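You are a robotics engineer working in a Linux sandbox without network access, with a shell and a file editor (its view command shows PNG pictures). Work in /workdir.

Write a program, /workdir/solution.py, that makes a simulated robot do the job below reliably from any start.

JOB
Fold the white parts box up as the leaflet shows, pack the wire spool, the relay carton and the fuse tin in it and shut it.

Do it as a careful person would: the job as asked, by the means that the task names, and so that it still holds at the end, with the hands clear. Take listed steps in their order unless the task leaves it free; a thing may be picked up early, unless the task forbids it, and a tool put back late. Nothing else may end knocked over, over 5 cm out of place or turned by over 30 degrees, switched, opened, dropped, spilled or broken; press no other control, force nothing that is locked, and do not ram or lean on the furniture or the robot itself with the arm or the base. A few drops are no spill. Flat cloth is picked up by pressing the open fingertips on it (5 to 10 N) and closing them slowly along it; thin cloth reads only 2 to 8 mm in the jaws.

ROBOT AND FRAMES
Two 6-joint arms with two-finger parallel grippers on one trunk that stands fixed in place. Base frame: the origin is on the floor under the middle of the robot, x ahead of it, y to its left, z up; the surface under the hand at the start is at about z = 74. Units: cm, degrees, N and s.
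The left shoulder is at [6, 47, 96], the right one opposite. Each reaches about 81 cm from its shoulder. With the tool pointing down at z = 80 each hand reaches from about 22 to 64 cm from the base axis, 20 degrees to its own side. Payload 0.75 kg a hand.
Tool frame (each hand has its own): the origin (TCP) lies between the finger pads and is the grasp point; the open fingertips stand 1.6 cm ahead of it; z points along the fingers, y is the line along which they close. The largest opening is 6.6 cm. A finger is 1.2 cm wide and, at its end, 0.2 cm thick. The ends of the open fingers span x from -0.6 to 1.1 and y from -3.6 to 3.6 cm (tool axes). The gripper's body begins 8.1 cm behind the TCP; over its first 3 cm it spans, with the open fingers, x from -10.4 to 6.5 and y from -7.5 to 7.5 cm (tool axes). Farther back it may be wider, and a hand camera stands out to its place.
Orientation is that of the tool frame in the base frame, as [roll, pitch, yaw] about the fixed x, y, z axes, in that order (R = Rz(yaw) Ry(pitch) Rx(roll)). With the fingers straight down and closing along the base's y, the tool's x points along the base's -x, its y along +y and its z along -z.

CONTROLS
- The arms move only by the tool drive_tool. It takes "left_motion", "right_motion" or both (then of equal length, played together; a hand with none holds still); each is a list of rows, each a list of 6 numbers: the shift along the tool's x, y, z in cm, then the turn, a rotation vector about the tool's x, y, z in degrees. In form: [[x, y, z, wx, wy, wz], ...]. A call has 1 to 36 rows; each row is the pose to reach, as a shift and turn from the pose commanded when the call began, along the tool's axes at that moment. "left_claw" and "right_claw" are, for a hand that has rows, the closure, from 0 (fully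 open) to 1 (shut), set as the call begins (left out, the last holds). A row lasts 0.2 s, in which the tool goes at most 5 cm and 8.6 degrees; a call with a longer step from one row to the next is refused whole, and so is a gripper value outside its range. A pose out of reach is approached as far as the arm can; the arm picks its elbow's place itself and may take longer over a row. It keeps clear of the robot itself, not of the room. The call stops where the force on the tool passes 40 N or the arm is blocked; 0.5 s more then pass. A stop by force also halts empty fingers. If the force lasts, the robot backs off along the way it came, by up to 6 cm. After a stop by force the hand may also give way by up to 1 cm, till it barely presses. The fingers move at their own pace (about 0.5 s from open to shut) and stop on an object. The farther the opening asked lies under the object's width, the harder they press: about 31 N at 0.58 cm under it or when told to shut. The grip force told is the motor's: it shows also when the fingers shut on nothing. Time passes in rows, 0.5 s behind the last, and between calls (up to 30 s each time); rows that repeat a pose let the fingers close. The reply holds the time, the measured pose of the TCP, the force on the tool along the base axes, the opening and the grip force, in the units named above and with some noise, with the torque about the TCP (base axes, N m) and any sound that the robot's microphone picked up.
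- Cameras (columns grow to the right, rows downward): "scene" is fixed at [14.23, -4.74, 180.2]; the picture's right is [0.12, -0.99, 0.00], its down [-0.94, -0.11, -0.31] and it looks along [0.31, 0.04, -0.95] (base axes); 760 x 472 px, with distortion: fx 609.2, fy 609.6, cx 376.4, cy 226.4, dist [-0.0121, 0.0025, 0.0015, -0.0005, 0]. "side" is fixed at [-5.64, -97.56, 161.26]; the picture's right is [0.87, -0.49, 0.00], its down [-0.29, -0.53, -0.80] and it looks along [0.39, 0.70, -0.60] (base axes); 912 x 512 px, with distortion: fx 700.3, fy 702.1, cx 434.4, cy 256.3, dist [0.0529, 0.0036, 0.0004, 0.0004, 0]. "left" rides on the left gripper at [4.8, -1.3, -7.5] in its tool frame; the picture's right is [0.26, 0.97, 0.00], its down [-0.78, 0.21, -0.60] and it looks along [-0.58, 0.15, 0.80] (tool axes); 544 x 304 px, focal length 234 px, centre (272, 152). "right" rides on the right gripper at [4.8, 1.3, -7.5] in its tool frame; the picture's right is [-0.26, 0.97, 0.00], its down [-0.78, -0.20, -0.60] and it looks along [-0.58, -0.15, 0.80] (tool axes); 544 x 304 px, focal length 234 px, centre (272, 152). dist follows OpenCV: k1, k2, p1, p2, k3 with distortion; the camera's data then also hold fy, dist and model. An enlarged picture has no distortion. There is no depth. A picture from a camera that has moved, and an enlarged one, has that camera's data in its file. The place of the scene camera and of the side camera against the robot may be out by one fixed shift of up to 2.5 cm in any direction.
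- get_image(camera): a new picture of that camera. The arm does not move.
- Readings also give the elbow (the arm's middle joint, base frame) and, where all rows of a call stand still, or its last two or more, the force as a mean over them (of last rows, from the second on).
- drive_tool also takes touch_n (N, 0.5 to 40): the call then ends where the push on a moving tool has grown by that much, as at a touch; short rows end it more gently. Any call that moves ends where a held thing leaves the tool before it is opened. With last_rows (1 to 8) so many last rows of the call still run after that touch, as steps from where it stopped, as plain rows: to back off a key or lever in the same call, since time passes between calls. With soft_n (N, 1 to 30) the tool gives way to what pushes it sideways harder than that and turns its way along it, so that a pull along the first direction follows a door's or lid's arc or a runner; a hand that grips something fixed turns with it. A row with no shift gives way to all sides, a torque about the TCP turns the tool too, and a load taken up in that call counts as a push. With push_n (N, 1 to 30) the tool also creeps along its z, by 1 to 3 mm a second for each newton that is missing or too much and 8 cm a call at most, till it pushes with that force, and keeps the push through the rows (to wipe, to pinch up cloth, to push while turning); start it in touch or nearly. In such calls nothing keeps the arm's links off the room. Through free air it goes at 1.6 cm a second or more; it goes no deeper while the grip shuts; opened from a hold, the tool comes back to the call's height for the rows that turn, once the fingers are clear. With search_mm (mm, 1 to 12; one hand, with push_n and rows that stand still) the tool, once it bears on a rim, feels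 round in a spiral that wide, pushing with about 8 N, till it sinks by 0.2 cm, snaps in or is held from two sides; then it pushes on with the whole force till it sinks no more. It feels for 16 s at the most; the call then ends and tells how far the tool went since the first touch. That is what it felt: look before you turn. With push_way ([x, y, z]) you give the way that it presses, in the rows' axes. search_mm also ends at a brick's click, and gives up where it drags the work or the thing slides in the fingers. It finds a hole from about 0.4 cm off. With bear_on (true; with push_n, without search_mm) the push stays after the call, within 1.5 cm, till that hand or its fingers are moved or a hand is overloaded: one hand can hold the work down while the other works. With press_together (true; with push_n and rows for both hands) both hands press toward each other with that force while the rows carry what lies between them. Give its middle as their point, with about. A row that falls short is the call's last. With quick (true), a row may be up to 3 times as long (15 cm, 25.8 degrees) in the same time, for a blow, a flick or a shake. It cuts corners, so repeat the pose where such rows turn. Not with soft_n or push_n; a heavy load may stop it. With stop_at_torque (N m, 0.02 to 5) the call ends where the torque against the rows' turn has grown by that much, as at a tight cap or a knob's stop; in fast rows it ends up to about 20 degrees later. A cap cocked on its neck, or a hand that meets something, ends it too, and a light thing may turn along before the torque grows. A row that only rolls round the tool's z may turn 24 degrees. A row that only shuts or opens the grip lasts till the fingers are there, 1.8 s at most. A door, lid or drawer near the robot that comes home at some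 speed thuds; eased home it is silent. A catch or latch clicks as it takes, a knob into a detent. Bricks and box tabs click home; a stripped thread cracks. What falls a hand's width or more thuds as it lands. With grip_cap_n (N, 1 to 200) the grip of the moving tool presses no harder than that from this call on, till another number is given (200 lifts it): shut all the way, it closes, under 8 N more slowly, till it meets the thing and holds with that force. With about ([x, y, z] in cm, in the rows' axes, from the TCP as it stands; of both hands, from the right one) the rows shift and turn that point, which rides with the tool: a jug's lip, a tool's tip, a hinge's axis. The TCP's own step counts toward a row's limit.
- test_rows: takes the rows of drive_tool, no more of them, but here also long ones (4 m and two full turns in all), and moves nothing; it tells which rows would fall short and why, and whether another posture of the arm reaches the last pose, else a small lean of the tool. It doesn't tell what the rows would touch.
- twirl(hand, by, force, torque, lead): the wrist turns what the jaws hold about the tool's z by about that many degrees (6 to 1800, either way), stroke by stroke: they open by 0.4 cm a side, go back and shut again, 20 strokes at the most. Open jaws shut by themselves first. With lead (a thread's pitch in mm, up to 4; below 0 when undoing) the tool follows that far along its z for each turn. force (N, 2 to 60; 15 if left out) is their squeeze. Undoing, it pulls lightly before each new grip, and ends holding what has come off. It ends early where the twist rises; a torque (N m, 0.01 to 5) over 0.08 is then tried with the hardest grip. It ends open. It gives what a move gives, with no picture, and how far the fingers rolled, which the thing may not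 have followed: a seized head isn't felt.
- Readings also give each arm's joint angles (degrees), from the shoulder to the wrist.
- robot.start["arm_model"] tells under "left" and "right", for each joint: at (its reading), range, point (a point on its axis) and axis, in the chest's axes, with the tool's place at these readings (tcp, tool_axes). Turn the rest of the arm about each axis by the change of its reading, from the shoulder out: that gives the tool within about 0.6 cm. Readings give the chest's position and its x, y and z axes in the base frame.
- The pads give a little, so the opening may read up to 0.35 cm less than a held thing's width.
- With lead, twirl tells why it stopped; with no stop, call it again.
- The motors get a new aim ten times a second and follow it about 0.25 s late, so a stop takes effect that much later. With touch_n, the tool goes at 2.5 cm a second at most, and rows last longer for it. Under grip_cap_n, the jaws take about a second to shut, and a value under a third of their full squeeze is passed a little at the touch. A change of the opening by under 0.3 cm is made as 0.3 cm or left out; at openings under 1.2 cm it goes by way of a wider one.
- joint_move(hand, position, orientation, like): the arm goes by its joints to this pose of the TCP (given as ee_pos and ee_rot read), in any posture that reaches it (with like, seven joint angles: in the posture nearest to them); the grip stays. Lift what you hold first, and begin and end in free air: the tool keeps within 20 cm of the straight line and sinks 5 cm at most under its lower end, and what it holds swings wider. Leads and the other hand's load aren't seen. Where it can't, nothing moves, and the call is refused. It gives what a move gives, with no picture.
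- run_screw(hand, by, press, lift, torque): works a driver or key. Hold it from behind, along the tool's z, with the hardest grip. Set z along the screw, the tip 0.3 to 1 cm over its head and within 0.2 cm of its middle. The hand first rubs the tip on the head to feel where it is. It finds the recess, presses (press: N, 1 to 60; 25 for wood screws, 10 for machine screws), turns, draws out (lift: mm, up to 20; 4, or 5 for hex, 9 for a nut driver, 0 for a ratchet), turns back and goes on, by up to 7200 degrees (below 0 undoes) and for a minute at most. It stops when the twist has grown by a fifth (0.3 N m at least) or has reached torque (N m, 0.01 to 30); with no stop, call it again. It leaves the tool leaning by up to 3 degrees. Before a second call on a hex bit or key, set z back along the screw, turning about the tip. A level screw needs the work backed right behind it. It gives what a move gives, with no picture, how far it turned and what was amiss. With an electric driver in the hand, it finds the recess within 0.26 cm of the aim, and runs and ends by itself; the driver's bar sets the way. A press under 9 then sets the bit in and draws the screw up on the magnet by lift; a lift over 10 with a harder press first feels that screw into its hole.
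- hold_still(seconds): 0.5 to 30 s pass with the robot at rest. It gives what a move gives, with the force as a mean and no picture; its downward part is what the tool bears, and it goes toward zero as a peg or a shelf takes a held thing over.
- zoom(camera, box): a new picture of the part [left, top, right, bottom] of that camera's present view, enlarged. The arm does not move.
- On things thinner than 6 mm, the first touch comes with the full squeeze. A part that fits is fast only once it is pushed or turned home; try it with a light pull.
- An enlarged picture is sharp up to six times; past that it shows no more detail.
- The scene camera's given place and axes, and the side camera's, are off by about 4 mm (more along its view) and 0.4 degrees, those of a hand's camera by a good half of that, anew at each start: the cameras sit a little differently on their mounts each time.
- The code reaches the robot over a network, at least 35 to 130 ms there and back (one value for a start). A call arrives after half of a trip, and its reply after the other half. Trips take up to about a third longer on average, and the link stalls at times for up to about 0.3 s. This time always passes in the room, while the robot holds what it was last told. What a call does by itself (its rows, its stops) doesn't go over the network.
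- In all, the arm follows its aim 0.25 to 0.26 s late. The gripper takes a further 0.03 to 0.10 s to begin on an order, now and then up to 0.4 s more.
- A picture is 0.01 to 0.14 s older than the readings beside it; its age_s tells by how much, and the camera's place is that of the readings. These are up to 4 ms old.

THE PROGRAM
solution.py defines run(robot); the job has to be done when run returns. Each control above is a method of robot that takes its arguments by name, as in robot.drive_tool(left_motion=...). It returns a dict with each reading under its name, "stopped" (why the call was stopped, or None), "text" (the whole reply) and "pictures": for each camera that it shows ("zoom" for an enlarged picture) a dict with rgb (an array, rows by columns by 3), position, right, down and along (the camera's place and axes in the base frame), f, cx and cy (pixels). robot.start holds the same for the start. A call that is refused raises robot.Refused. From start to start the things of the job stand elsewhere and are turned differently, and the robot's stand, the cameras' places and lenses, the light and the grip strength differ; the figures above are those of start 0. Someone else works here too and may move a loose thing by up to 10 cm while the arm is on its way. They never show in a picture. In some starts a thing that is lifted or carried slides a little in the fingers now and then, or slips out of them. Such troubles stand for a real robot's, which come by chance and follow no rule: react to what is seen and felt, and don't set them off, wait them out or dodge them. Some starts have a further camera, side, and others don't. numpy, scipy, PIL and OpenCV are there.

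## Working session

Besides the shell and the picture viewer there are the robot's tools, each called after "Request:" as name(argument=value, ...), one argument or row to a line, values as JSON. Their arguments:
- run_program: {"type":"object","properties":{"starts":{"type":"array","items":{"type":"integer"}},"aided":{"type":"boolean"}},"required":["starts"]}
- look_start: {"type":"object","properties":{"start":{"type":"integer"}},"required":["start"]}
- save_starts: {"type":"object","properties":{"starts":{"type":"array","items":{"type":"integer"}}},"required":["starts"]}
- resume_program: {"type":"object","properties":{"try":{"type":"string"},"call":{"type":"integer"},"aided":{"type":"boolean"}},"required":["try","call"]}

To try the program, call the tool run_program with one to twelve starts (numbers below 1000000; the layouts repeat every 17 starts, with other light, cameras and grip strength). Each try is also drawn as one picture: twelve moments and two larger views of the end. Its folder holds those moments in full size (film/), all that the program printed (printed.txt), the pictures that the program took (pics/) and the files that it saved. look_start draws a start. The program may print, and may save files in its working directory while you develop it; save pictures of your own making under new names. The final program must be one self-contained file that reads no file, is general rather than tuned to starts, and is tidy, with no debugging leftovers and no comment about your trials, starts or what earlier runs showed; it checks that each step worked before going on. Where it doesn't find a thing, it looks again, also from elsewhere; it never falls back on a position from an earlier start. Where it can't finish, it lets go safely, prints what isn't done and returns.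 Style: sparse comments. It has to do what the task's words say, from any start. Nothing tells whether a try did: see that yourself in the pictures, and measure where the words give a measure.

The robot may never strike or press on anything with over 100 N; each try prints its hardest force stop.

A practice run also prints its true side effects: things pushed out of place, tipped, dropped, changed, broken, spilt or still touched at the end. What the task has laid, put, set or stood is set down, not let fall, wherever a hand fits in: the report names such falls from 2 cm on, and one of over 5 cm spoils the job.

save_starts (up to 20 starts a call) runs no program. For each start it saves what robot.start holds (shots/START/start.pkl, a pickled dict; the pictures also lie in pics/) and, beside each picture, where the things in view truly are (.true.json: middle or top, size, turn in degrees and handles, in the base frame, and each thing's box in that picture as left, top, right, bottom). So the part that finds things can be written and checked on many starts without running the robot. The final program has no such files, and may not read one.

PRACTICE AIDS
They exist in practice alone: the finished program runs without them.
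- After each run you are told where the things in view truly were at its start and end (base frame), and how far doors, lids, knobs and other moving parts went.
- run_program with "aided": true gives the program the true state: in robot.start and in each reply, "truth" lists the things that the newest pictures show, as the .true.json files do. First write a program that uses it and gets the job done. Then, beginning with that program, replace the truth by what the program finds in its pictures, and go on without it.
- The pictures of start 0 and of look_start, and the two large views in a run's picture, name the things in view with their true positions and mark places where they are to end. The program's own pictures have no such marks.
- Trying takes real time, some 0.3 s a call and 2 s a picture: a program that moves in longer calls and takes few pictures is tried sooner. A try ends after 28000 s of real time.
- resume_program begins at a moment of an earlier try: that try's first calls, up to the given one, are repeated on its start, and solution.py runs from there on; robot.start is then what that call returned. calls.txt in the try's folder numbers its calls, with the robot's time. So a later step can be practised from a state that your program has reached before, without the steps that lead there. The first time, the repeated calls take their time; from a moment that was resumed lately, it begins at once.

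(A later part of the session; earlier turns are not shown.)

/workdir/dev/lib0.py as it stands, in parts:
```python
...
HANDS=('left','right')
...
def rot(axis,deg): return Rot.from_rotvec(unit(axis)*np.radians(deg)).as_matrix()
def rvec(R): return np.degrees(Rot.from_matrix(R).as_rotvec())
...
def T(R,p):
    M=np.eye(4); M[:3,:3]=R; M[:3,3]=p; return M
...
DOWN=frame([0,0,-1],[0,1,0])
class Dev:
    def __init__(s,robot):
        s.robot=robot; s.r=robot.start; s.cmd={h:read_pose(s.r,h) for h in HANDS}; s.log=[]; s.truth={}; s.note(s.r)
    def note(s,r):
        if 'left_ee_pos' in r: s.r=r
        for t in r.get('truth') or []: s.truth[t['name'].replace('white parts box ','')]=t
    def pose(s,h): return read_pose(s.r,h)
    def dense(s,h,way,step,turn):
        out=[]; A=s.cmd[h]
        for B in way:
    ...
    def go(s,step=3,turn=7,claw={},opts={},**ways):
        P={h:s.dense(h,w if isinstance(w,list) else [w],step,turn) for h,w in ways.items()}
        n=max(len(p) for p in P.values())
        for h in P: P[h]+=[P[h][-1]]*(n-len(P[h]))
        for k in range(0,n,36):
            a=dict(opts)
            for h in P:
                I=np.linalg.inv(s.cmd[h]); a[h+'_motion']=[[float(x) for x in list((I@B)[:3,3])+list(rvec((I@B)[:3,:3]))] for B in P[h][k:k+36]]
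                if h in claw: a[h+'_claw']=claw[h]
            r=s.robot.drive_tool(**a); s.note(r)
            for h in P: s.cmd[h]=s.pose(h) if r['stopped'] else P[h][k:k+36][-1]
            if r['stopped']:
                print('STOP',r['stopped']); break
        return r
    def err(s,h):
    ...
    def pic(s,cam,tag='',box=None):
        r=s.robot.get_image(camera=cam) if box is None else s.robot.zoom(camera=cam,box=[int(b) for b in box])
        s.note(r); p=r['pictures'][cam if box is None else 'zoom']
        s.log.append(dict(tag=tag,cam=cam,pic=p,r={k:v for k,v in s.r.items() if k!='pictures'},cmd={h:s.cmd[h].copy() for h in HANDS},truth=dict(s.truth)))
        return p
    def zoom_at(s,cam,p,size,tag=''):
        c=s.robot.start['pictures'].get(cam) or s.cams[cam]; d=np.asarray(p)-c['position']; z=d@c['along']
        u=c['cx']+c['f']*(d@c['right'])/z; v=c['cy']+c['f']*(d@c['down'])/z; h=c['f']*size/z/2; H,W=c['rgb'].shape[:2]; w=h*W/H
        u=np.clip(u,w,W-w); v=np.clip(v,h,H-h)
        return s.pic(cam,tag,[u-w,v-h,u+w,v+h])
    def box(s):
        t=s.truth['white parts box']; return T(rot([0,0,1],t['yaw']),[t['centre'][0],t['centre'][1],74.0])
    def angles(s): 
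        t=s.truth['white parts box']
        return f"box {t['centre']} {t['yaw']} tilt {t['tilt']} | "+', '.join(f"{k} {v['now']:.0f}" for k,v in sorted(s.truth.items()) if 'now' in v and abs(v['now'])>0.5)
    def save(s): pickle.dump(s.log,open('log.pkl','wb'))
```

```bash
cd /workdir/dev; cat > lib1.py <<'EOF'
SIGN={'left':np.array([-1,1,1,-1,1,-1]),'right':np.ones(6)}
LO=np.array([-175,-104,2,-175,-105,-175.]); HI=np.array([175,70,178,175,126,175.])
def Rz(a): c,s=np.cos(a),np.sin(a); return np.array([[c,-s,0],[s,c,0],[0,0,1]])
def Ry(a): c,s=np.cos(a),np.sin(a); return np.array([[c,0,s],[0,1,0],[-s,0,c]])
def shoulder(h): return np.array([6,47. if h=='left' else -47.,96])
def fk(h,q):
    a=np.radians(q*SIGN[h]); R2=Rz(a[0])@Ry(a[1]); R3=R2@Ry(a[2]); R6=R3@Rz(a[3])@Ry(a[4])@Rz(a[5])
    return T(R6,shoulder(h)+R2@[5.95,0,30]+R3@[0,0,30]+R6[:,2]*19.97)
def ik(h,M,near=None):
    w=M[:3,3]-M[:3,2]*19.97-shoulder(h); a0=np.arctan2(w[1],w[0]); D=np.linalg.norm(w); U=np.hypot(5.95,30); b=np.arctan2(5.95,30)
    c=(D*D-U*U-900)/(60*U)
    if c>1: return None
    e=np.arccos(c); a1=np.arctan2(np.hypot(w[0],w[1]),w[2])-np.arctan2(30*np.sin(e),U+30*c)-b; a2=e+b
    W=(Rz(a0)@Ry(a1+a2)).T@M[:3,:3]; best=None
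    for s in (1,-1):
        q=np.degrees([a0,a1,a2,np.arctan2(s*W[1,2],s*W[0,2]),s*np.arccos(np.clip(W[2,2],-1,1)),np.arctan2(s*W[2,1],-s*W[2,0])])*SIGN[h]
        if near is None: return q
        q[[3,5]]+=360*np.round((near-q)[[3,5]]/360)
        if best is None or np.abs(q-near).sum()<np.abs(best-near).sum(): best=q
    return best
def joints(r,h): return np.array(r[h+'_joint angles'])[[0,1,3,4,5,6]]
OFF={7:{'left':np.array([-0.14,0.55,0.04,0.48,-0.7,-1.91]),'right':np.array([-0.87,-0.23,-0.07,2.24,1.38,-1.31])},
     3:{'left':np.array([0.15,0.18,-0.02,0.44,-0.78,4.6]),'right':np.array([-0.39,-0.09,0.35,0.74,0.01,1.58])}}
TIP=T(np.eye(3),[0,0,1.6]); ITIP=np.linalg.inv(TIP)
def aim(az,el,roll=0):
    """fingers point towards azimuth az, el degrees below level; roll 0: jaws level, hand camera underneath"""
    return rot([0,0,1],az)@rot([0,1,0],el-90)@DOWN@rot([0,0,1],roll)
class Cal(Dev):
    def __init__(s,robot,off):
        super().__init__(robot); s.off=off; s.goal={h:s.tip(h) for h in HANDS}; s.f=open('out.txt','w')
    def p(s,*a): print(*a,file=s.f,flush=True)
    def tip(s,h):
        M=s.pose(h); q=joints(s.r,h); return fk(h,q+s.off[h])@np.linalg.inv(fk(h,q))@M@TIP
    def toread(s,h,M):
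        q=ik(h,M@ITIP,joints(s.r,h)); assert q is not None,('reach',h,M)
        q=q-s.off[h]; assert (q>LO).all() and (q<HI).all() and q[2]>16,('limit',h,q)
        return fk(h,q)
    def to(s,step=3,turn=7,claw={},opts={},**ways):
        W={}
        for h,w in ways.items():
            w=w if isinstance(w,list) else [w]; W[h]=[s.toread(h,M) for M in w]; s.goal[h]=w[-1]
        return s.go(step,turn,claw,opts,**W)
    def show(s,h,B=np.eye(4)):
        I=np.linalg.inv(B); M=I@s.tip(h); G=I@s.goal[h]
        return f"{h[0]} goal {G[:3,3]} is {M[:3,3]} dr {np.linalg.norm(rvec(M[:3,:3]@G[:3,:3].T)):.1f} F {(I[:3,:3]@s.r[h+'_ft_force']).round(1)} op {s.r[h+'_opening']}"
EOF
cat > e3.py <<'EOF'
def run(robot):
    d=Cal(robot,OFF[7]); B=d.box()
    def bp(x,y,z): return (B@[x,y,z,1])[:3]
    RL=aim(-50,50); RR=aim(-8,50,-90)
    d.to(left=T(RL,bp(0,-3,8)),right=T(RR,bp(16,3,8)),claw={'left':1,'right':1})
    for z in (2,1,0.6,0.3,0,-0.3,-0.6,-0.9,-1.2):
        d.to(left=T(RL,bp(0,-3,z)),right=T(RR,bp(16,3,max(z,-0.3))),step=1); d.p(d.show('left',B),'|',d.show('right',B))
    d.zoom_at('side',bp(12,3,2),18); d.pic('right')
    for x in (15,14.5,14,13.6,13.2):
        d.to(right=T(RR,bp(x,3,-0.2)),step=1); d.p(d.show('right',B))
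    d.zoom_at('side',bp(12,3,2),18); d.pic('right'); d.p(d.angles())
    for a in (5,10,20,30,45):
        r=4.6
        d.to(right=T(RR,bp(8.65+r*np.cos(np.radians(a)),3,r*np.sin(np.radians(a)))),step=0.5); d.pic('right'); d.p(d.show('right',B),d.angles())
    d.zoom_at('side',bp(12,3,2),18)
    d.save()
EOF
cat > mk.sh <<'EOF'
#!/bin/bash
cd /workdir/dev; cat lib0.py lib1.py "$@" > ../solution.py
EOF
chmod +x mk.sh; ./mk.sh e3.py
cat > t.py <<'EOF'
exec(open('lib0.py').read()); exec(open('lib1.py').read())
B=T(rot([0,0,1],172),[46,-1.4,74])
print(ik('left',T(aim(-50,50),(B@[0,-3,0,1])[:3])@ITIP)); print(ik('right',T(aim(-8,50,-90),(B@[14,3,0,1])[:3])@ITIP));print(ik('right',T(aim(-8,50,90),(B@[14,3,0,1])[:3])@ITIP))
q=np.array([50,20,90,10,60,30.]); print(ik('left',fk('left',q)),ik('right',fk('right',q)))
EOF
python3 t.py
```

```text
[ 47.85  47.15  88.67  18.22   4.42 -19.82]
[ 75.54  48.63  85.37 -51.9   54.26  28.28]
[  75.54   48.63   85.37  -51.9    54.26 -151.72]
[50. 20. 90. 10. 60. 30.] [50. 20. 90. 10. 60. 30.]
```

Request:
run_program(
  starts=[7],
  aided=true,
)

```text
start 7: the program ran to its end; ended at 22 s after 30 calls; force stops 0; side effects: none; picture: runs/005_start7/film.png
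truly, at the start (base frame, cm): white parts box middle [46.0, -1.4, 74.1], turned 172.0 degrees; wire spool middle [38.2, 43.4, 74.9], turned 162.0 degrees; white parts box inside top [45.9, -1.6, 74.3], turned 172.0 degrees; relay carton middle [58.8, -34.5, 74.9], turned 71.0 degrees; fuse tin middle [65.6, -20.0, 74.8], turned 46.0 degrees; white parts box right front ear middle [36.2, 10.3, 74.1], turned to -0.0 degrees (shut 90.0, open 0.0); white parts box right lid wing middle [32.9, -20.2, 74.1], turned to 0.0 degrees (shut 90.0, open 0.0); white parts box lid middle [43.1, -21.4, 74.1], turned to 0.0 degrees (shut 90.0, open 0.0); white parts box right side middle [34.8, 0.2, 74.1], turned to -0.0 degrees (shut 90.0, open 0.0); white parts box lid flap middle [41.8, -30.6, 74.1], turned to 0.0 degrees (shut 90.0, open 0.0); white parts box wall top middle [47.9, 11.7, 74.1], turned to -0.0 degrees (shut 90.0, open 0.0); white parts box front wall middle [47.4, 8.8, 74.1], turned to -0.0 degrees (shut 90.0, open 0.0); white parts box right back ear middle [33.3, -10.0, 74.1], turned to 0.0 degrees (shut 90.0, open 0.0); white parts box inner wall middle [48.3, 14.7, 74.1], turned to -0.0 degrees (shut 90.0, open 0.0); white parts box back wall middle [44.5, -11.7, 74.1], turned to -0.0 degrees (shut 90.0, open 0.0); white parts box left lid wing middle [53.2, -23.1, 74.1], turned to 0.0 degrees (shut 90.0, open 0.0)
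truly, at the end (base frame, cm): white parts box middle [46.0, -1.4, 74.1], turned 172.0 degrees; wire spool middle [38.2, 43.4, 74.9], turned 162.0 degrees; white parts box inside top [45.9, -1.6, 74.3], turned 172.0 degrees; relay carton middle [58.8, -34.5, 74.9], turned 71.0 degrees; fuse tin middle [65.6, -20.0, 74.8], turned 46.0 degrees; white parts box front wall middle [47.4, 8.8, 74.1], turned to -0.0 degrees (shut 90.0, open 0.0); white parts box wall top middle [47.9, 11.7, 74.1], turned to -0.0 degrees (shut 90.0, open 0.0); white parts box right side middle [34.8, 0.2, 74.1], turned to -0.0 degrees (shut 90.0, open 0.0); white parts box right back ear middle [33.3, -10.0, 74.1], turned to 0.0 degrees (shut 90.0, open 0.0); white parts box right front ear middle [36.2, 10.3, 74.1], turned to -0.0 degrees (shut 90.0, open 0.0); white parts box inner wall middle [48.3, 14.7, 74.1], turned to -0.0 degrees (shut 90.0, open 0.0); white parts box left side middle [57.2, -3.1, 74.1], turned to -0.0 degrees (shut 90.0, open 0.0); white parts box left front ear middle [58.6, 7.1, 74.1], turned to -0.0 degrees (shut 90.0, open 0.0); white parts box back wall middle [44.5, -11.7, 74.1], turned to -0.0 degrees (shut 90.0, open 0.0); white parts box left back ear middle [55.7, -13.2, 74.1], turned to 0.0 degrees (shut 90.0, open 0.0); white parts box right lid wing middle [32.9, -20.2, 74.1], turned to 0.0 degrees (shut 90.0, open 0.0)
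truly, parts that move: white parts box right front ear turns from 90 (shut) to 0 (open) degrees: -0 at the start, -0 to -0 on the way, -0 at the end; white parts box right lid wing turns from 90 (shut) to 0 (open) degrees: 0 at the start, 0 to 0 on the way, 0 at the end; white parts box lid turns from 90 (shut) to 0 (open) degrees: 0 at the start, 0 to 0 on the way, 0 at the end; white parts box right side turns from 90 (shut) to 0 (open) degrees: -0 at the start, -0 to -0 on the way, -0 at the end; white parts box lid flap turns from 90 (shut) to 0 (open) degrees: 0 at the start, 0 to 0 on the way, 0 at the end; white parts box wall top turns from 90 (shut) to 0 (open) degrees: -0 at the start, -0 to -0 on the way, -0 at the end; white parts box front wall turns from 90 (shut) to 0 (open) degrees: -0 at the start, -0 to -0 on the way, -0 at the end; white parts box right back ear turns from 90 (shut) to 0 (open) degrees: 0 at the start, 0 to 0 on the way, 0 at the end
```

```bash
cd /workdir; cat runs/005*/out.txt; python3 dev/mont.py 5 3 560 0.8 zoom 20 22 28
```

```text
l goal [ 0. -3.  2.] is [ 0.34 -2.96  5.17] dr 0.4 F [ 1.9 -1.9  1.3] op 0.0 | r goal [16.  3.  2.] is [15.82  3.06  6.72] dr 0.8 F [0.1 1.4 0.9] op 0.0
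l goal [ 0. -3.  1.] is [ 0.33 -2.97  4.19] dr 0.4 F [ 3.2 -2.3  0.8] op 0.0 | r goal [16.  3.  1.] is [15.82  3.05  6.71] dr 0.8 F [ 0.2  2.3 -0.2] op 0.0
l goal [ 0.  -3.   0.6] is [ 0.33 -2.97  3.65] dr 0.5 F [ 2.2 -1.9  1. ] op 0.0 | r goal [16.   3.   0.6] is [15.82  3.05  6.71] dr 0.8 F [-0.2  1.6  1.5] op 0.0
l goal [ 0.  -3.   0.3] is [ 0.34 -2.98  3.41] dr 0.4 F [ 3.6 -1.5  1.8] op 0.0 | r goal [16.   3.   0.3] is [15.81  3.07  6.57] dr 0.8 F [1.1 1.9 1.7] op 0.0
l goal [ 0. -3.  0.] is [ 0.28 -2.96  3.06] dr 0.5 F [ 2.3 -1.6  2. ] op 0.0 | r goal [16.  3.  0.] is [15.81  3.06  6.56] dr 0.8 F [0.4 1.2 0.3] op 0.0
l goal [ 0.  -3.  -0.3] is [ 0.28 -2.92  2.88] dr 0.4 F [ 1.8 -1.9  2.2] op 0.0 | r goal [16.   3.  -0.3] is [15.8   3.06  6.56] dr 0.8 F [0.7 1.8 1.6] op 0.0
l goal [ 0.  -3.  -0.6] is [ 0.29 -2.94  2.53] dr 0.4 F [ 3.1 -2.5  1.4] op 0.0 | r goal [16.   3.  -0.3] is [15.8   3.05  6.56] dr 0.8 F [-0.3  1.8  1.1] op 0.0
l goal [ 0.  -3.  -0.9] is [ 0.28 -2.97  2.27] dr 0.4 F [ 2.1 -0.9  1.4] op 0.0 | r goal [16.   3.  -0.3] is [15.8   3.05  6.55] dr 0.8 F [0.1 0.7 1.8] op 0.0
l goal [ 0.  -3.  -1.2] is [ 0.28 -2.96  1.86] dr 0.5 F [ 2.9 -1.5  1.1] op 0.0 | r goal [16.   3.  -0.3] is [15.8   3.04  6.55] dr 0.8 F [-0.   2.2  0.5] op 0.0
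r goal [15.   3.  -0.2] is [14.96  3.13  6.51] dr 0.9 F [-0.2  3.   1.5] op 0.0
r goal [14.5  3.  -0.2] is [14.57  3.12  6.54] dr 0.7 F [1.6 3.5 1.1] op 0.0
r goal [14.   3.  -0.2] is [14.1   3.05  6.54] dr 0.6 F [-0.3  2.5 -0.5] op 0.0
r goal [13.6  3.  -0.2] is [13.64  3.05  6.5 ] dr 0.5 F [1.  1.6 0.7] op 0.0
r goal [13.2  3.  -0.2] is [13.2   3.13  6.52] dr 0.5 F [0.6 1.7 1.4] op 0.0
box [46.0, -1.4, 74.1] 172.0 tilt 0 | 
r goal [13.23  3.    0.4 ] is [13.18  3.21  6.52] dr 0.9 F [0.1 0.6 0. ] op 0.0 box [46.0, -1.4, 74.1] 172.0 tilt 0 | 
r goal [13.18  3.    0.8 ] is [13.21  3.37  6.51] dr 1.4 F [ 0.9  0.4 -1.8] op 0.0 box [46.0, -1.4, 74.1] 172.0 tilt 0 | 
r goal [12.97  3.    1.57] is [13.09  3.34  7.07] dr 1.7 F [-0.2  0.1 -1.2] op 0.0 box [46.0, -1.4, 74.1] 172.0 tilt 0 | 
r goal [12.63  3.    2.3 ] is [12.76  3.43  7.71] dr 1.6 F [-0.6  0.  -1.7] op 0.0 box [46.0, -1.4, 74.1] 172.0 tilt 0 | 
r goal [11.9   3.    3.25] is [12.05  3.38  8.7 ] dr 1.6 F [ 0.3 -0.4 -0.9] op 0.0 box [46.0, -1.4, 74.1] 172.0 tilt 0 | 
```

View /workdir/v/m.png

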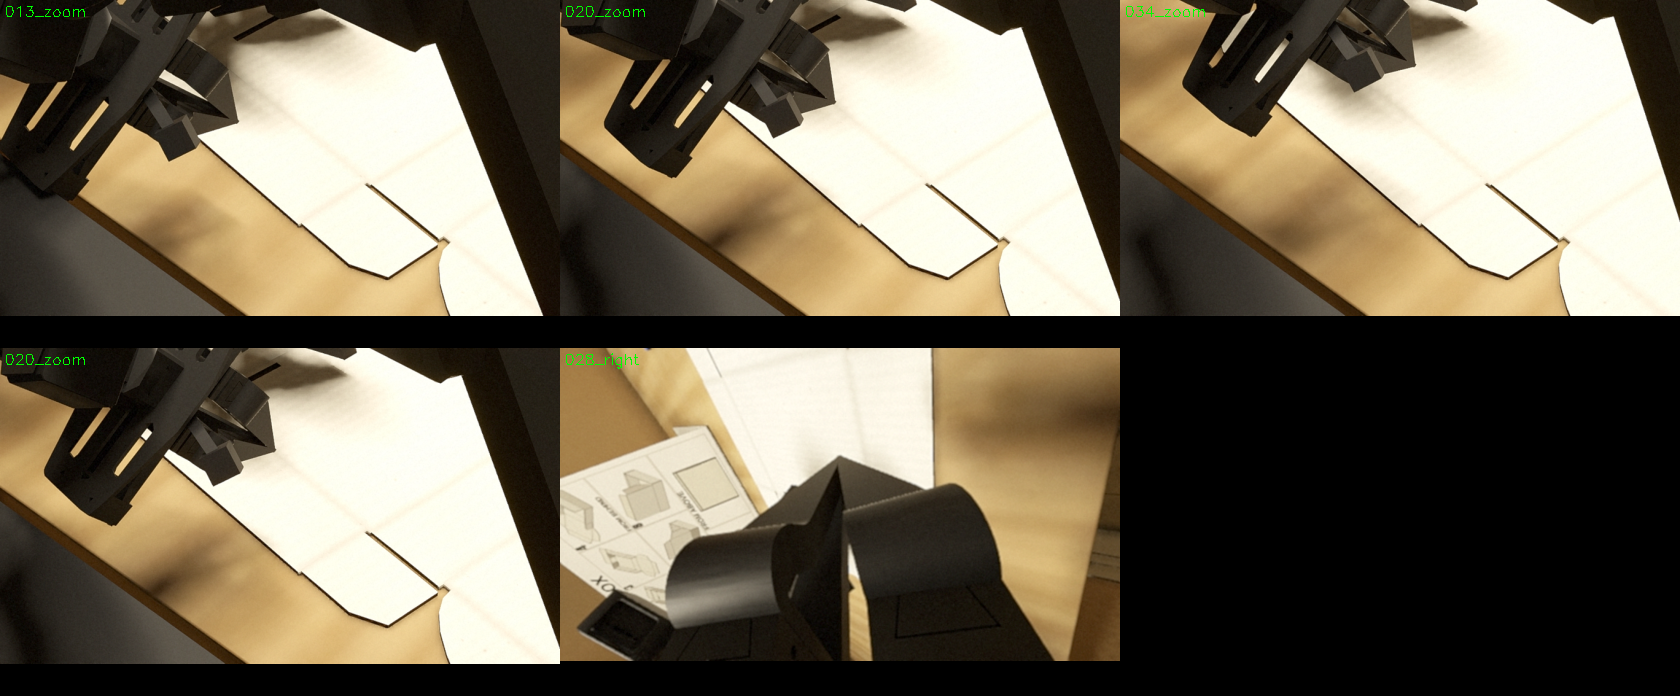

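```bash
cd /workdir/dev; python3 - <<'EOF'
s=open('lib0.py').read()
s=s.replace("""            for h in P: s.cmd[h]=s.pose(h) if r['stopped'] else P[h][k:k+36][-1]
            if r['stopped']:
                print('STOP',r['stopped']); break
""","""            extra=remarks(r)
            if extra: s.p('  !!',r['time_s'],extra)
            for h in P: s.cmd[h]=s.pose(h) if r['stopped'] else P[h][k:k+36][-1]
            if r['stopped']:
                s.p('STOP',r['stopped']); break
""")
s=s.replace("class Dev:\n","""def remarks(r):
    return [l for l in r['text'].split('\\n') if l.strip() and not l.startswith(('left_','right_','chest ','time_s','left joints','right joints'))]
class Dev:
    def p(s,*a): print(*a)
""")
open('lib0.py','w').write(s)
EOF
cat > e4.py <<'EOF'
def run(robot):
    d=Cal(robot,OFF[7]); B=d.box()
    def bp(x,y,z): return (B@[x,y,z,1])[:3]
    RL=aim(-50,50); RR=aim(-8,50,-90)
    d.to(left=T(RL,bp(0,-3,8)),right=T(RR,bp(16,3,8)),claw={'left':1,'right':1}); d.p(d.show('left',B),'|',d.show('right',B))
    r=robot.test_rows(right_motion=[[0,0,i,0,0,0] for i in range(1,8)]); d.p(r['text'], r.keys())
    for z in (2,1):
        d.to(left=T(RL,bp(0,-3,z)),right=T(RR,bp(16,3,max(z,-0.3))),step=1); d.p(d.show('left',B),'|',d.show('right',B))
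    d.pic('side'); d.pic('scene')
EOF
./mk.sh e4.py
```

```text
(no output)
```

Request:
run_program(
  starts=[7],
  aided=true,
)

```text
start 7: the program ran to its end; ended at 6 s after 6 calls; force stops 0; side effects: none; picture: runs/006_start7/film.png
truly, at the start (base frame, cm): white parts box middle [46.0, -1.4, 74.1], turned 172.0 degrees; wire spool middle [38.2, 43.4, 74.9], turned 162.0 degrees; white parts box inside top [45.9, -1.6, 74.3], turned 172.0 degrees; relay carton middle [58.8, -34.5, 74.9], turned 71.0 degrees; fuse tin middle [65.6, -20.0, 74.8], turned 46.0 degrees; white parts box right front ear middle [36.2, 10.3, 74.1], turned to -0.0 degrees (shut 90.0, open 0.0); white parts box right lid wing middle [32.9, -20.2, 74.1], turned to 0.0 degrees (shut 90.0, open 0.0); white parts box lid middle [43.1, -21.4, 74.1], turned to 0.0 degrees (shut 90.0, open 0.0); white parts box right side middle [34.8, 0.2, 74.1], turned to -0.0 degrees (shut 90.0, open 0.0); white parts box lid flap middle [41.8, -30.6, 74.1], turned to 0.0 degrees (shut 90.0, open 0.0); white parts box wall top middle [47.9, 11.7, 74.1], turned to -0.0 degrees (shut 90.0, open 0.0); white parts box front wall middle [47.4, 8.8, 74.1], turned to -0.0 degrees (shut 90.0, open 0.0); white parts box right back ear middle [33.3, -10.0, 74.1], turned to 0.0 degrees (shut 90.0, open 0.0); white parts box inner wall middle [48.3, 14.7, 74.1], turned to -0.0 degrees (shut 90.0, open 0.0); white parts box back wall middle [44.5, -11.7, 74.1], turned to -0.0 degrees (shut 90.0, open 0.0); white parts box left lid wing middle [53.2, -23.1, 74.1], turned to 0.0 degrees (shut 90.0, open 0.0)
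truly, at the end (base frame, cm): white parts box middle [46.0, -1.4, 74.1], turned 172.0 degrees; wire spool middle [38.2, 43.4, 74.9], turned 162.0 degrees; white parts box inside top [45.9, -1.6, 74.3], turned 172.0 degrees; relay carton middle [58.8, -34.5, 74.9], turned 71.0 degrees; fuse tin middle [65.6, -20.0, 74.8], turned 46.0 degrees; white parts box front wall middle [47.4, 8.8, 74.1], turned to -0.0 degrees (shut 90.0, open 0.0); white parts box right side middle [34.8, 0.2, 74.1], turned to -0.0 degrees (shut 90.0, open 0.0); white parts box wall top middle [47.9, 11.7, 74.1], turned to -0.0 degrees (shut 90.0, open 0.0); white parts box right back ear middle [33.3, -10.0, 74.1], turned to 0.0 degrees (shut 90.0, open 0.0); white parts box right front ear middle [36.2, 10.3, 74.1], turned to -0.0 degrees (shut 90.0, open 0.0); white parts box inner wall middle [48.3, 14.7, 74.1], turned to -0.0 degrees (shut 90.0, open 0.0); white parts box left side middle [57.2, -3.1, 74.1], turned to -0.0 degrees (shut 90.0, open 0.0); white parts box left front ear middle [58.6, 7.1, 74.1], turned to -0.0 degrees (shut 90.0, open 0.0); white parts box back wall middle [44.5, -11.7, 74.1], turned to -0.0 degrees (shut 90.0, open 0.0); white parts box left back ear middle [55.7, -13.2, 74.1], turned to 0.0 degrees (shut 90.0, open 0.0); white parts box right lid wing middle [32.9, -20.2, 74.1], turned to 0.0 degrees (shut 90.0, open 0.0)
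truly, parts that move: white parts box right front ear turns from 90 (shut) to 0 (open) degrees: -0 at the start, -0 to -0 on the way, -0 at the end; white parts box right lid wing turns from 90 (shut) to 0 (open) degrees: 0 at the start, 0 to 0 on the way, 0 at the end; white parts box lid turns from 90 (shut) to 0 (open) degrees: 0 at the start, 0 to 0 on the way, 0 at the end; white parts box right side turns from 90 (shut) to 0 (open) degrees: -0 at the start, -0 to -0 on the way, -0 at the end; white parts box lid flap turns from 90 (shut) to 0 (open) degrees: 0 at the start, 0 to 0 on the way, 0 at the end; white parts box wall top turns from 90 (shut) to 0 (open) degrees: -0 at the start, -0 to -0 on the way, -0 at the end; white parts box front wall turns from 90 (shut) to 0 (open) degrees: -0 at the start, -0 to -0 on the way, -0 at the end; white parts box right back ear turns from 90 (shut) to 0 (open) degrees: 0 at the start, 0 to 0 on the way, 0 at the end
```

```bash
cd /workdir; cat runs/006*/out.txt; python3 dev/mont.py 6 2 800 0.6 side scene
```

```text
l goal [ 0. -3.  8.] is [ 0.42 -3.05  8.11] dr 0.7 F [ 3.8 -0.6  1.3] op 0.0 | r goal [16.  3.  8.] is [15.89  3.26  8.15] dr 0.8 F [0.7 3.6 0.9] op 0.0
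every row is in reach dict_keys(['stopped', 'text', 'every row is in reach', 'truth', 'pictures'])
  !! 4.8 ["right hand out of reach, approached as far as the arm can: row 3 (row 3: the arm would meet the robot's body; short by 1.0 cm and 0.0 degrees)"]
l goal [ 0. -3.  2.] is [ 0.31 -2.94  5.15] dr 0.6 F [ 3.1 -0.9  0.9] op 0.0 | r goal [16.  3.  2.] is [15.84  3.02  6.76] dr 0.5 F [0.4 0.5 1. ] op 0.0
  !! 5.6 ["right hand out of reach, approached as far as the arm can: row 1 (row 1: the arm would meet the robot's body; short by 0.4 cm and 0.0 degrees)"]
l goal [ 0. -3.  1.] is [ 0.31 -2.99  4.11] dr 0.8 F [ 3.5 -2.4  0.8] op 0.0 | r goal [16.  3.  1.] is [15.83  2.99  6.71] dr 0.5 F [ 0.2  1.6 -0.2] op 0.0
```

View /workdir/v/m.png

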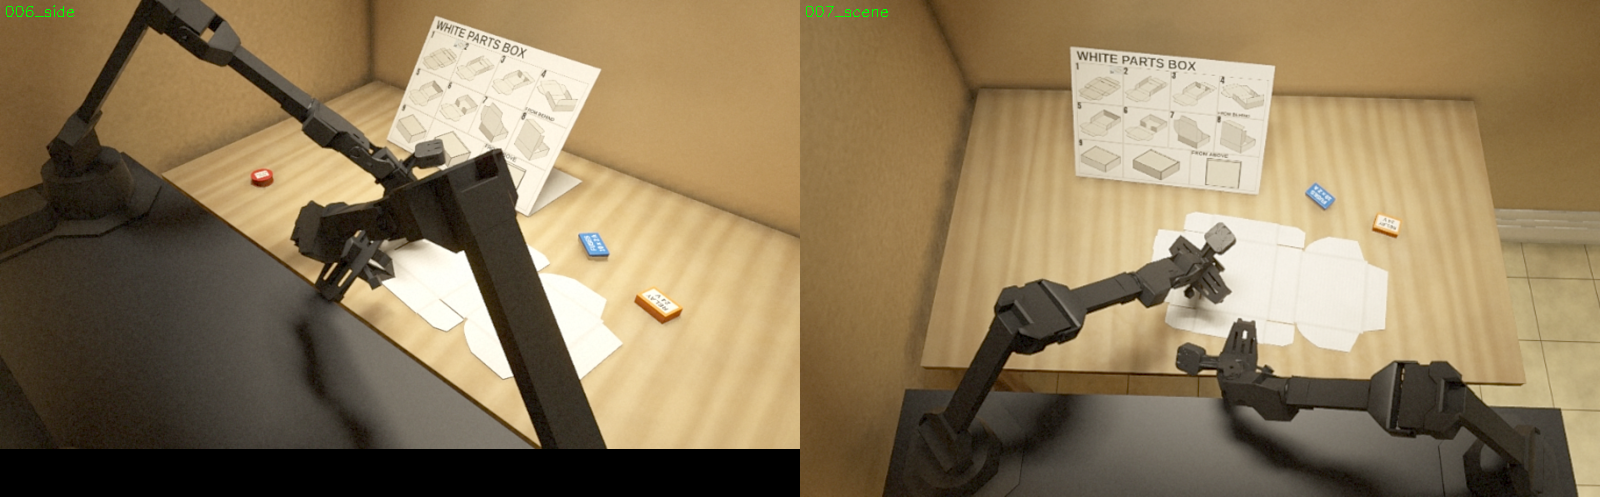

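```bash
cd /workdir/dev; cat > e5.py <<'EOF'
def run(robot):
    d=Cal(robot,OFF[7]); B=d.box()
    def bp(x,y,z): return (B@[x,y,z,1])[:3]
    RL=aim(-50,50); RR=aim(82,60)@rot([1,0,0],-12)
    # lower finger of the open right hand is the near one
    s=1 if RR[0,1]<0 else -1
    if s*RR[2,1]>0: RR=aim(82,60)@rot([1,0,0],12)
    F=T(np.eye(3),[0,-s*3.3,0])
    d.to(left=T(RL,bp(-2,-6,8)),right=T(RR,bp(16,4,8))@F,claw={'left':1,'right':0})
    for z in (2,1,0.6,0.3,0,-0.3,-0.6,-0.9,-1.2):
        d.to(left=T(RL,bp(-2,-6,z)),right=T(RR,bp(16,4,max(z,0)))@F,step=1); d.p(d.show('left',B),'|',d.show('right',B))
    d.pic('right')
    for x in (15,14.5,14,13.6,13.2):
        d.to(right=T(RR,bp(x,4,0))@F,step=1); d.p(d.show('right',B))
    d.pic('right'); d.p(d.angles())
    for a in (5,10,20,30,45,60):
        r=4.6
        d.to(right=T(RR,bp(8.65+r*np.cos(np.radians(a)),4,r*np.sin(np.radians(a))))@F,step=0.5); d.pic('right'); d.p(d.show('right',B),d.angles())
    d.zoom_at('scene',bp(12,3,2),25)
    d.save()
EOF
./mk.sh e5.py
```

```text
(no output)
```

Request:
run_program(
  starts=[7],
  aided=true,
)

```text
start 7: the program ran to its end; ended at 24 s after 30 calls; force stops 0; side effects: parcel is still touched; picture: runs/007_start7/film.png
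truly, at the start (base frame, cm): white parts box middle [46.0, -1.4, 74.1], turned 172.0 degrees; wire spool middle [38.2, 43.4, 74.9], turned 162.0 degrees; white parts box inside top [45.9, -1.6, 74.3], turned 172.0 degrees; relay carton middle [58.8, -34.5, 74.9], turned 71.0 degrees; fuse tin middle [65.6, -20.0, 74.8], turned 46.0 degrees; white parts box right front ear middle [36.2, 10.3, 74.1], turned to -0.0 degrees (shut 90.0, open 0.0); white parts box right lid wing middle [32.9, -20.2, 74.1], turned to 0.0 degrees (shut 90.0, open 0.0); white parts box lid middle [43.1, -21.4, 74.1], turned to 0.0 degrees (shut 90.0, open 0.0); white parts box right side middle [34.8, 0.2, 74.1], turned to -0.0 degrees (shut 90.0, open 0.0); white parts box lid flap middle [41.8, -30.6, 74.1], turned to 0.0 degrees (shut 90.0, open 0.0); white parts box wall top middle [47.9, 11.7, 74.1], turned to -0.0 degrees (shut 90.0, open 0.0); white parts box front wall middle [47.4, 8.8, 74.1], turned to -0.0 degrees (shut 90.0, open 0.0); white parts box right back ear middle [33.3, -10.0, 74.1], turned to 0.0 degrees (shut 90.0, open 0.0); white parts box inner wall middle [48.3, 14.7, 74.1], turned to -0.0 degrees (shut 90.0, open 0.0); white parts box back wall middle [44.5, -11.7, 74.1], turned to -0.0 degrees (shut 90.0, open 0.0); white parts box left lid wing middle [53.2, -23.1, 74.1], turned to 0.0 degrees (shut 90.0, open 0.0)
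truly, at the end (base frame, cm): white parts box middle [46.6, -2.0, 74.1], turned 171.0 degrees; wire spool middle [38.2, 43.4, 74.9], turned 162.0 degrees; white parts box inside top [46.6, -2.2, 74.3], turned 171.0 degrees; relay carton middle [58.8, -34.5, 74.9], turned 71.0 degrees; fuse tin middle [65.6, -20.0, 74.8], turned 46.0 degrees; white parts box front wall middle [48.1, 8.2, 74.1], turned to 0.0 degrees (shut 90.0, open 0.0); white parts box wall top middle [48.6, 11.1, 74.2], turned to -0.0 degrees (shut 90.0, open 0.0); white parts box right side middle [35.4, -0.4, 74.2], turned to 0.9 degrees (shut 90.0, open 0.0); white parts box right back ear middle [33.9, -10.5, 74.2], turned to -0.0 degrees (shut 90.0, open 0.0); white parts box inner wall middle [49.0, 14.0, 74.2], turned to -0.0 degrees (shut 90.0, open 0.0); white parts box left front ear middle [59.3, 6.4, 74.2], turned to 0.0 degrees (shut 90.0, open 0.0); white parts box back wall middle [45.0, -12.3, 74.1], turned to -0.0 degrees (shut 90.0, open 0.0); white parts box left side middle [57.8, -3.7, 74.2], turned to 0.1 degrees (shut 90.0, open 0.0); white parts box right front ear middle [36.9, 9.8, 74.2], turned to 0.0 degrees (shut 90.0, open 0.0); white parts box right lid wing middle [33.4, -20.8, 74.2], turned to 0.0 degrees (shut 90.0, open 0.0); white parts box lid middle [43.6, -22.0, 74.1], turned to -0.0 degrees (shut 90.0, open 0.0)
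truly, parts that move: white parts box right front ear turns from 90 (shut) to 0 (open) degrees: -0 at the start, -0 to -0 on the way, 0 at the end; white parts box right lid wing turns from 90 (shut) to 0 (open) degrees: 0 at the start, 0 to 0 on the way, 0 at the end; white parts box lid turns from 90 (shut) to 0 (open) degrees: 0 at the start, 0 to 0 on the way, -0 at the end; white parts box right side turns from 90 (shut) to 0 (open) degrees: -0 at the start, -0 to 0.9 on the way, 0.9 at the end; white parts box lid flap turns from 90 (shut) to 0 (open) degrees: 0 at the start, 0 to 0 on the way, 0 at the end; white parts box wall top turns from 90 (shut) to 0 (open) degrees: -0 at the start, -0 to -0 on the way, -0 at the end; white parts box front wall turns from 90 (shut) to 0 (open) degrees: -0 at the start, -0 to -0 on the way, 0 at the end; white parts box right back ear turns from 90 (shut) to 0 (open) degrees: 0 at the start, 0 to 0 on the way, -0 at the end
```

```bash
cd /workdir; cat runs/007*/out.txt; python3 dev/mont.py 7 3 500 0.8 right zoom
```

```text
l goal [-2. -6.  2.] is [-1.72 -5.87  2.16] dr 0.3 F [ 1.3 -1.1  1.8] op 0.0 | r goal [12.77  4.34  2.59] is [12.41  4.12  3.22] dr 0.8 F [-0.5 -0.6  1. ] op 6.59
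l goal [-2. -6.  1.] is [-1.66 -5.93  1.16] dr 0.3 F [2.3 0.1 3. ] op 0.0 | r goal [12.77  4.34  1.59] is [12.41  4.26  2.1 ] dr 0.7 F [1.3 0.9 0.5] op 6.59
l goal [-2.  -6.   0.6] is [-1.71 -5.88  0.65] dr 0.4 F [ 1.9 -0.9  3.2] op 0.0 | r goal [12.77  4.34  1.19] is [12.38  4.28  1.76] dr 0.8 F [-0.1  1.3  1.3] op 6.59
l goal [-2.  -6.   0.3] is [-1.71 -5.86  0.45] dr 0.3 F [ 2.  -0.9  2.9] op 0.0 | r goal [12.77  4.34  0.89] is [12.4   4.31  1.36] dr 0.8 F [-0.   1.   1.9] op 6.59
l goal [-2. -6.  0.] is [-1.87 -5.81  0.42] dr 0.2 F [ 2.9 -2.   5. ] op 0.0 | r goal [12.77  4.34  0.59] is [12.36  4.28  1.34] dr 0.9 F [2.4 5.4 9.3] op 6.59
l goal [-2.  -6.  -0.3] is [-1.97 -5.66  0.42] dr 0.5 F [ 3.6 -2.3  6.2] op 0.0 | r goal [12.77  4.34  0.59] is [12.35  4.29  1.34] dr 1.0 F [2.6 6.5 9.6] op 6.59
l goal [-2.  -6.  -0.6] is [-2.11 -5.58  0.43] dr 0.7 F [ 4.  -2.3  8.3] op 0.0 | r goal [12.77  4.34  0.59] is [12.35  4.29  1.34] dr 1.0 F [ 2.2  6.4 10.1] op 6.59
l goal [-2.  -6.  -0.9] is [-2.21 -5.54  0.41] dr 0.9 F [ 5.1 -1.9  9.7] op 0.0 | r goal [12.77  4.34  0.59] is [12.34  4.27  1.34] dr 1.0 F [ 2.4  6.3 11.2] op 6.59
l goal [-2.  -6.  -1.2] is [-2.39 -5.43  0.4 ] dr 1.4 F [ 5.2 -3.6 12.5] op 0.0 | r goal [12.77  4.34  0.59] is [12.34  4.27  1.33] dr 1.0 F [ 2.3  6.4 11.1] op 6.59
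r goal [11.77  4.34  0.59] is [12.33  4.21  1.31] dr 1.0 F [ 6.4 12.5 15.6] op 6.59
r goal [11.27  4.34  0.59] is [12.16  3.99  1.28] dr 1.1 F [ 5.2  9.4 13.3] op 6.59
r goal [10.77  4.34  0.59] is [11.99  3.8   1.26] dr 1.3 F [ 6.3  7.4 10.5] op 6.59
r goal [10.37  4.34  0.59] is [11.73  3.7   1.28] dr 1.4 F [ 7.7  5.4 11.3] op 6.59
r goal [9.97 4.34 0.59] is [11.51  3.58  1.26] dr 1.7 F [ 7.3  6.3 11.9] op 6.59
box [46.5, -2.0, 74.1] 171.0 tilt 0 | 
r goal [10.    4.34  1.  ] is [11.41  3.61  1.27] dr 1.5 F [6.4 1.5 6.3] op 6.59 box [46.5, -2.0, 74.1] 171.0 tilt 0 | 
r goal [9.95 4.34 1.39] is [11.21  3.75  1.29] dr 1.3 F [ 4.9 -1.5  1.9] op 6.59 box [46.5, -2.0, 74.1] 171.0 tilt 0 | 
r goal [9.74 4.34 2.17] is [10.28  4.49  1.28] dr 1.4 F [ 1.7 -1.4 -3.5] op 6.59 box [46.6, -2.0, 74.1] 171.0 tilt 0 | 
r goal [9.41 4.34 2.89] is [9.72 4.81 1.79] dr 1.6 F [ 0.2  0.5 -1.8] op 6.59 box [46.6, -2.0, 74.1] 171.0 tilt 0 | right side 1
r goal [8.67 4.34 3.85] is [9.01 4.73 2.75] dr 1.5 F [-0.1 -0.3 -2.3] op 6.59 box [46.6, -2.0, 74.1] 171.0 tilt 0 | right side 1
r goal [7.72 4.34 4.58] is [8.12 4.81 3.36] dr 1.5 F [-0.5 -0.4 -1.8] op 6.59 box [46.6, -2.0, 74.1] 171.0 tilt 0 | right side 1
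```

View /workdir/v/m.png

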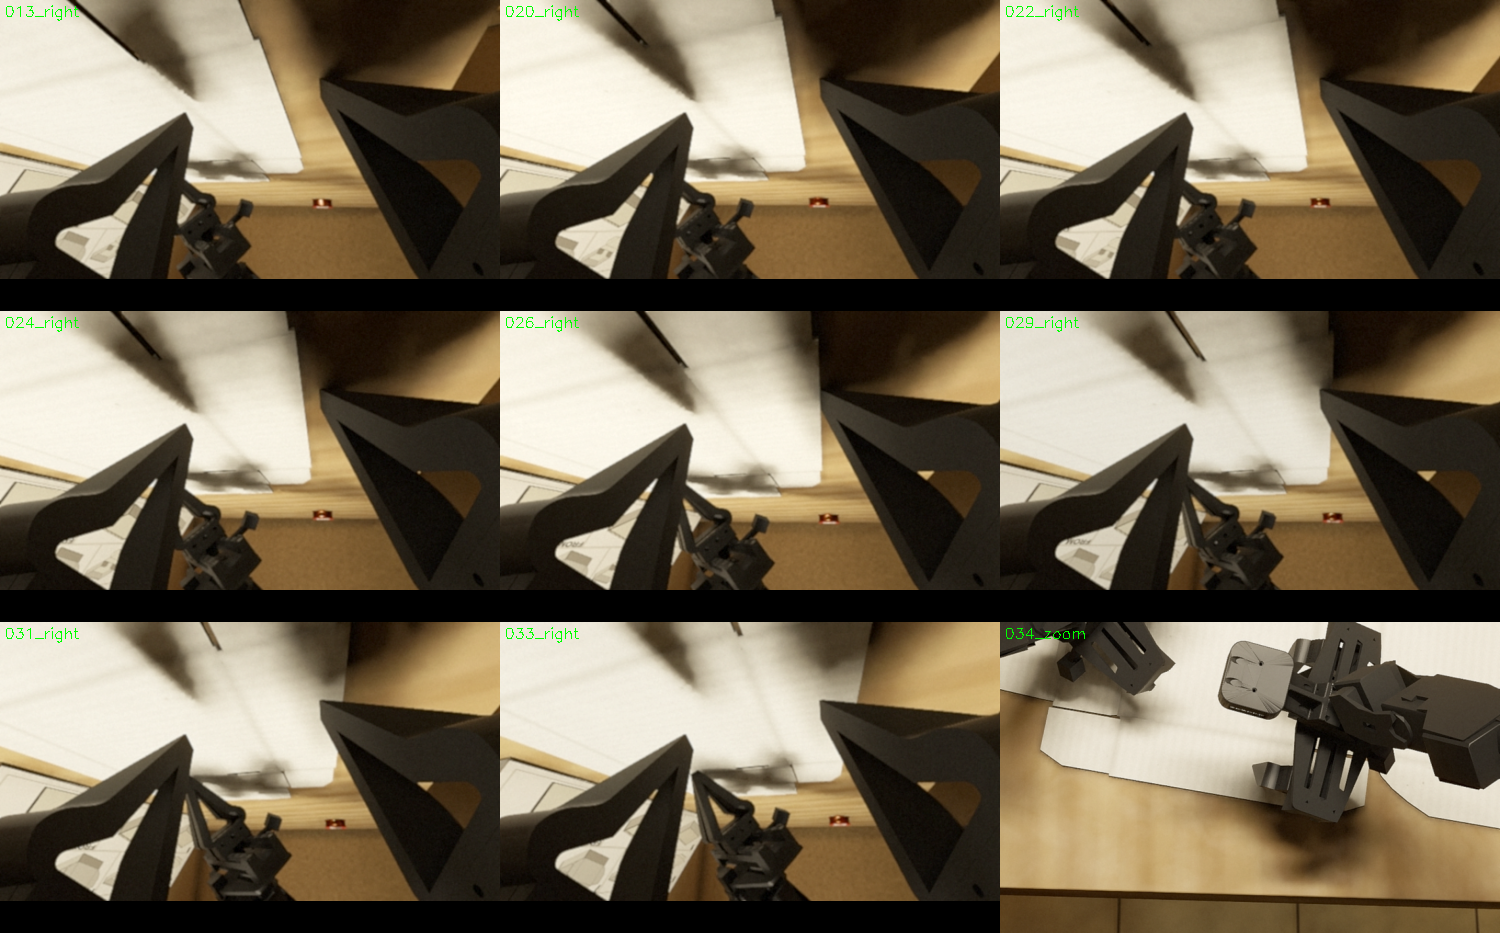

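```bash
cd /workdir/dev; python3 - <<'EOF'
s=open('lib0.py').read()
s=s.replace("""            if r['stopped']:
                s.p('STOP'""","""            s.trace.append(({h:s.cmd[h].copy() for h in HANDS},{k:v for k,v in r.items() if k not in ('pictures','truth')}))
            if r['stopped']:
                s.p('STOP'""")
s=s.replace("s.log=[];","s.log=[]; s.trace=[];").replace("def save(s): pickle.dump(s.log,open('log.pkl','wb'))","def save(s): pickle.dump(s.log,open('log.pkl','wb')); pickle.dump(s.trace,open('trace.pkl','wb'))")
open('lib0.py','w').write(s)
EOF
cat > e6.py <<'EOF'
def run(robot):
    d=Cal(robot,OFF[7]); rng=np.random.default_rng(0)
    RL=aim(-20,65); RR=aim(60,70)
    PL=np.array([48,30,74.]); PR=np.array([36,-38,74.])
    d.to(left=T(RL,PL+[0,0,8]),right=T(RR,PR+[0,0,8]),claw={'left':1,'right':1})
    # free space: small random joint steps
    q0={h:ik(h,d.cmd[h],joints(d.r,h)) for h in HANDS}
    for k in range(40):
        d.go(**{h:fk(h,q0[h]+rng.normal(0,[1,1,1,2,2,2])*(0.3 if k<20 else 1)) for h in HANDS})
    for k in range(3): d.go(**{h:d.cmd[h] for h in HANDS})
    for z in (2,1,.6,.4,.2,0,-.3,-.6,-1,-1.5,-2): 
        d.to(left=T(RL,PL+[0,0,z]),right=T(RR,PR+[0,0,z])); d.p(d.show('left'),'|',d.show('right'))
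    for v in ([1,0,-2],[-1,0,-2],[0,1,-2],[0,-1,-2],[0,0,-1],[0,0,0],[0,0,.3],[0,0,.6],[0,0,1],[0,0,2]):
        d.to(left=T(RL,PL+v),right=T(RR,PR+v)); d.p(d.show('left'),'|',d.show('right'))
    d.save()
EOF
./mk.sh e6.py
```

```text
(no output)
```

Request:
run_program(
  starts=[7],
)

```text
start 7: the program ran to its end; ended at 61 s after 65 calls; force stops 8, the hardest at 51 N; side effects: none; picture: runs/008_start7/film.png
truly, at the start (base frame, cm): white parts box middle [46.0, -1.4, 74.1], turned 172.0 degrees; wire spool middle [38.2, 43.4, 74.9], turned 162.0 degrees; white parts box inside top [45.9, -1.6, 74.3], turned 172.0 degrees; relay carton middle [58.8, -34.5, 74.9], turned 71.0 degrees; fuse tin middle [65.6, -20.0, 74.8], turned 46.0 degrees; white parts box right front ear middle [36.2, 10.3, 74.1], turned to -0.0 degrees (shut 90.0, open 0.0); white parts box right lid wing middle [32.9, -20.2, 74.1], turned to 0.0 degrees (shut 90.0, open 0.0); white parts box lid middle [43.1, -21.4, 74.1], turned to 0.0 degrees (shut 90.0, open 0.0); white parts box right side middle [34.8, 0.2, 74.1], turned to -0.0 degrees (shut 90.0, open 0.0); white parts box lid flap middle [41.8, -30.6, 74.1], turned to 0.0 degrees (shut 90.0, open 0.0); white parts box wall top middle [47.9, 11.7, 74.1], turned to -0.0 degrees (shut 90.0, open 0.0); white parts box front wall middle [47.4, 8.8, 74.1], turned to -0.0 degrees (shut 90.0, open 0.0); white parts box right back ear middle [33.3, -10.0, 74.1], turned to 0.0 degrees (shut 90.0, open 0.0); white parts box inner wall middle [48.3, 14.7, 74.1], turned to -0.0 degrees (shut 90.0, open 0.0); white parts box back wall middle [44.5, -11.7, 74.1], turned to -0.0 degrees (shut 90.0, open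 0.0); white parts box left lid wing middle [53.2, -23.1, 74.1], turned to 0.0 degrees (shut 90.0, open 0.0)
truly, at the end (base frame, cm): white parts box middle [46.0, -1.4, 74.1], turned 172.0 degrees; wire spool middle [38.2, 43.4, 74.9], turned 162.0 degrees; white parts box inside top [45.9, -1.6, 74.3], turned 172.0 degrees; relay carton middle [58.8, -34.5, 74.9], turned 71.0 degrees; fuse tin middle [65.6, -20.0, 74.8], turned 46.0 degrees; white parts box lid flap middle [41.8, -30.6, 74.1], turned to 0.0 degrees (shut 90.0, open 0.0); white parts box inner wall middle [48.3, 14.7, 74.1], turned to -0.0 degrees (shut 90.0, open 0.0); white parts box right lid wing middle [32.9, -20.2, 74.1], turned to 0.0 degrees (shut 90.0, open 0.0); white parts box lid middle [43.1, -21.4, 74.1], turned to 0.0 degrees (shut 90.0, open 0.0); white parts box wall top middle [47.9, 11.7, 74.1], turned to -0.0 degrees (shut 90.0, open 0.0); white parts box front wall middle [47.4, 8.8, 74.1], turned to -0.0 degrees (shut 90.0, open 0.0); white parts box right front ear middle [36.2, 10.3, 74.1], turned to -0.0 degrees (shut 90.0, open 0.0); white parts box left lid wing middle [53.2, -23.1, 74.1], turned to 0.0 degrees (shut 90.0, open 0.0); white parts box left front ear middle [58.6, 7.1, 74.1], turned to -0.0 degrees (shut 90.0, open 0.0); white parts box back wall middle [44.5, -11.7, 74.1], turned to -0.0 degrees (shut 90.0, open 0.0); white parts box right back ear middle [33.3, -10.0, 74.1], turned to 0.0 degrees (shut 90.0, open 0.0)
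truly, parts that move: white parts box right front ear turns from 90 (shut) to 0 (open) degrees: -0 at the start, -0 to -0 on the way, -0 at the end; white parts box right lid wing turns from 90 (shut) to 0 (open) degrees: 0 at the start, 0 to 0 on the way, 0 at the end; white parts box lid turns from 90 (shut) to 0 (open) degrees: 0 at the start, 0 to 0 on the way, 0 at the end; white parts box right side turns from 90 (shut) to 0 (open) degrees: -0 at the start, -0 to -0 on the way, -0 at the end; white parts box lid flap turns from 90 (shut) to 0 (open) degrees: 0 at the start, 0 to 0 on the way, 0 at the end; white parts box wall top turns from 90 (shut) to 0 (open) degrees: -0 at the start, -0 to -0 on the way, -0 at the end; white parts box front wall turns from 90 (shut) to 0 (open) degrees: -0 at the start, -0 to -0 on the way, -0 at the end; white parts box right back ear turns from 90 (shut) to 0 (open) degrees: 0 at the start, 0 to 0 on the way, 0 at the end
```

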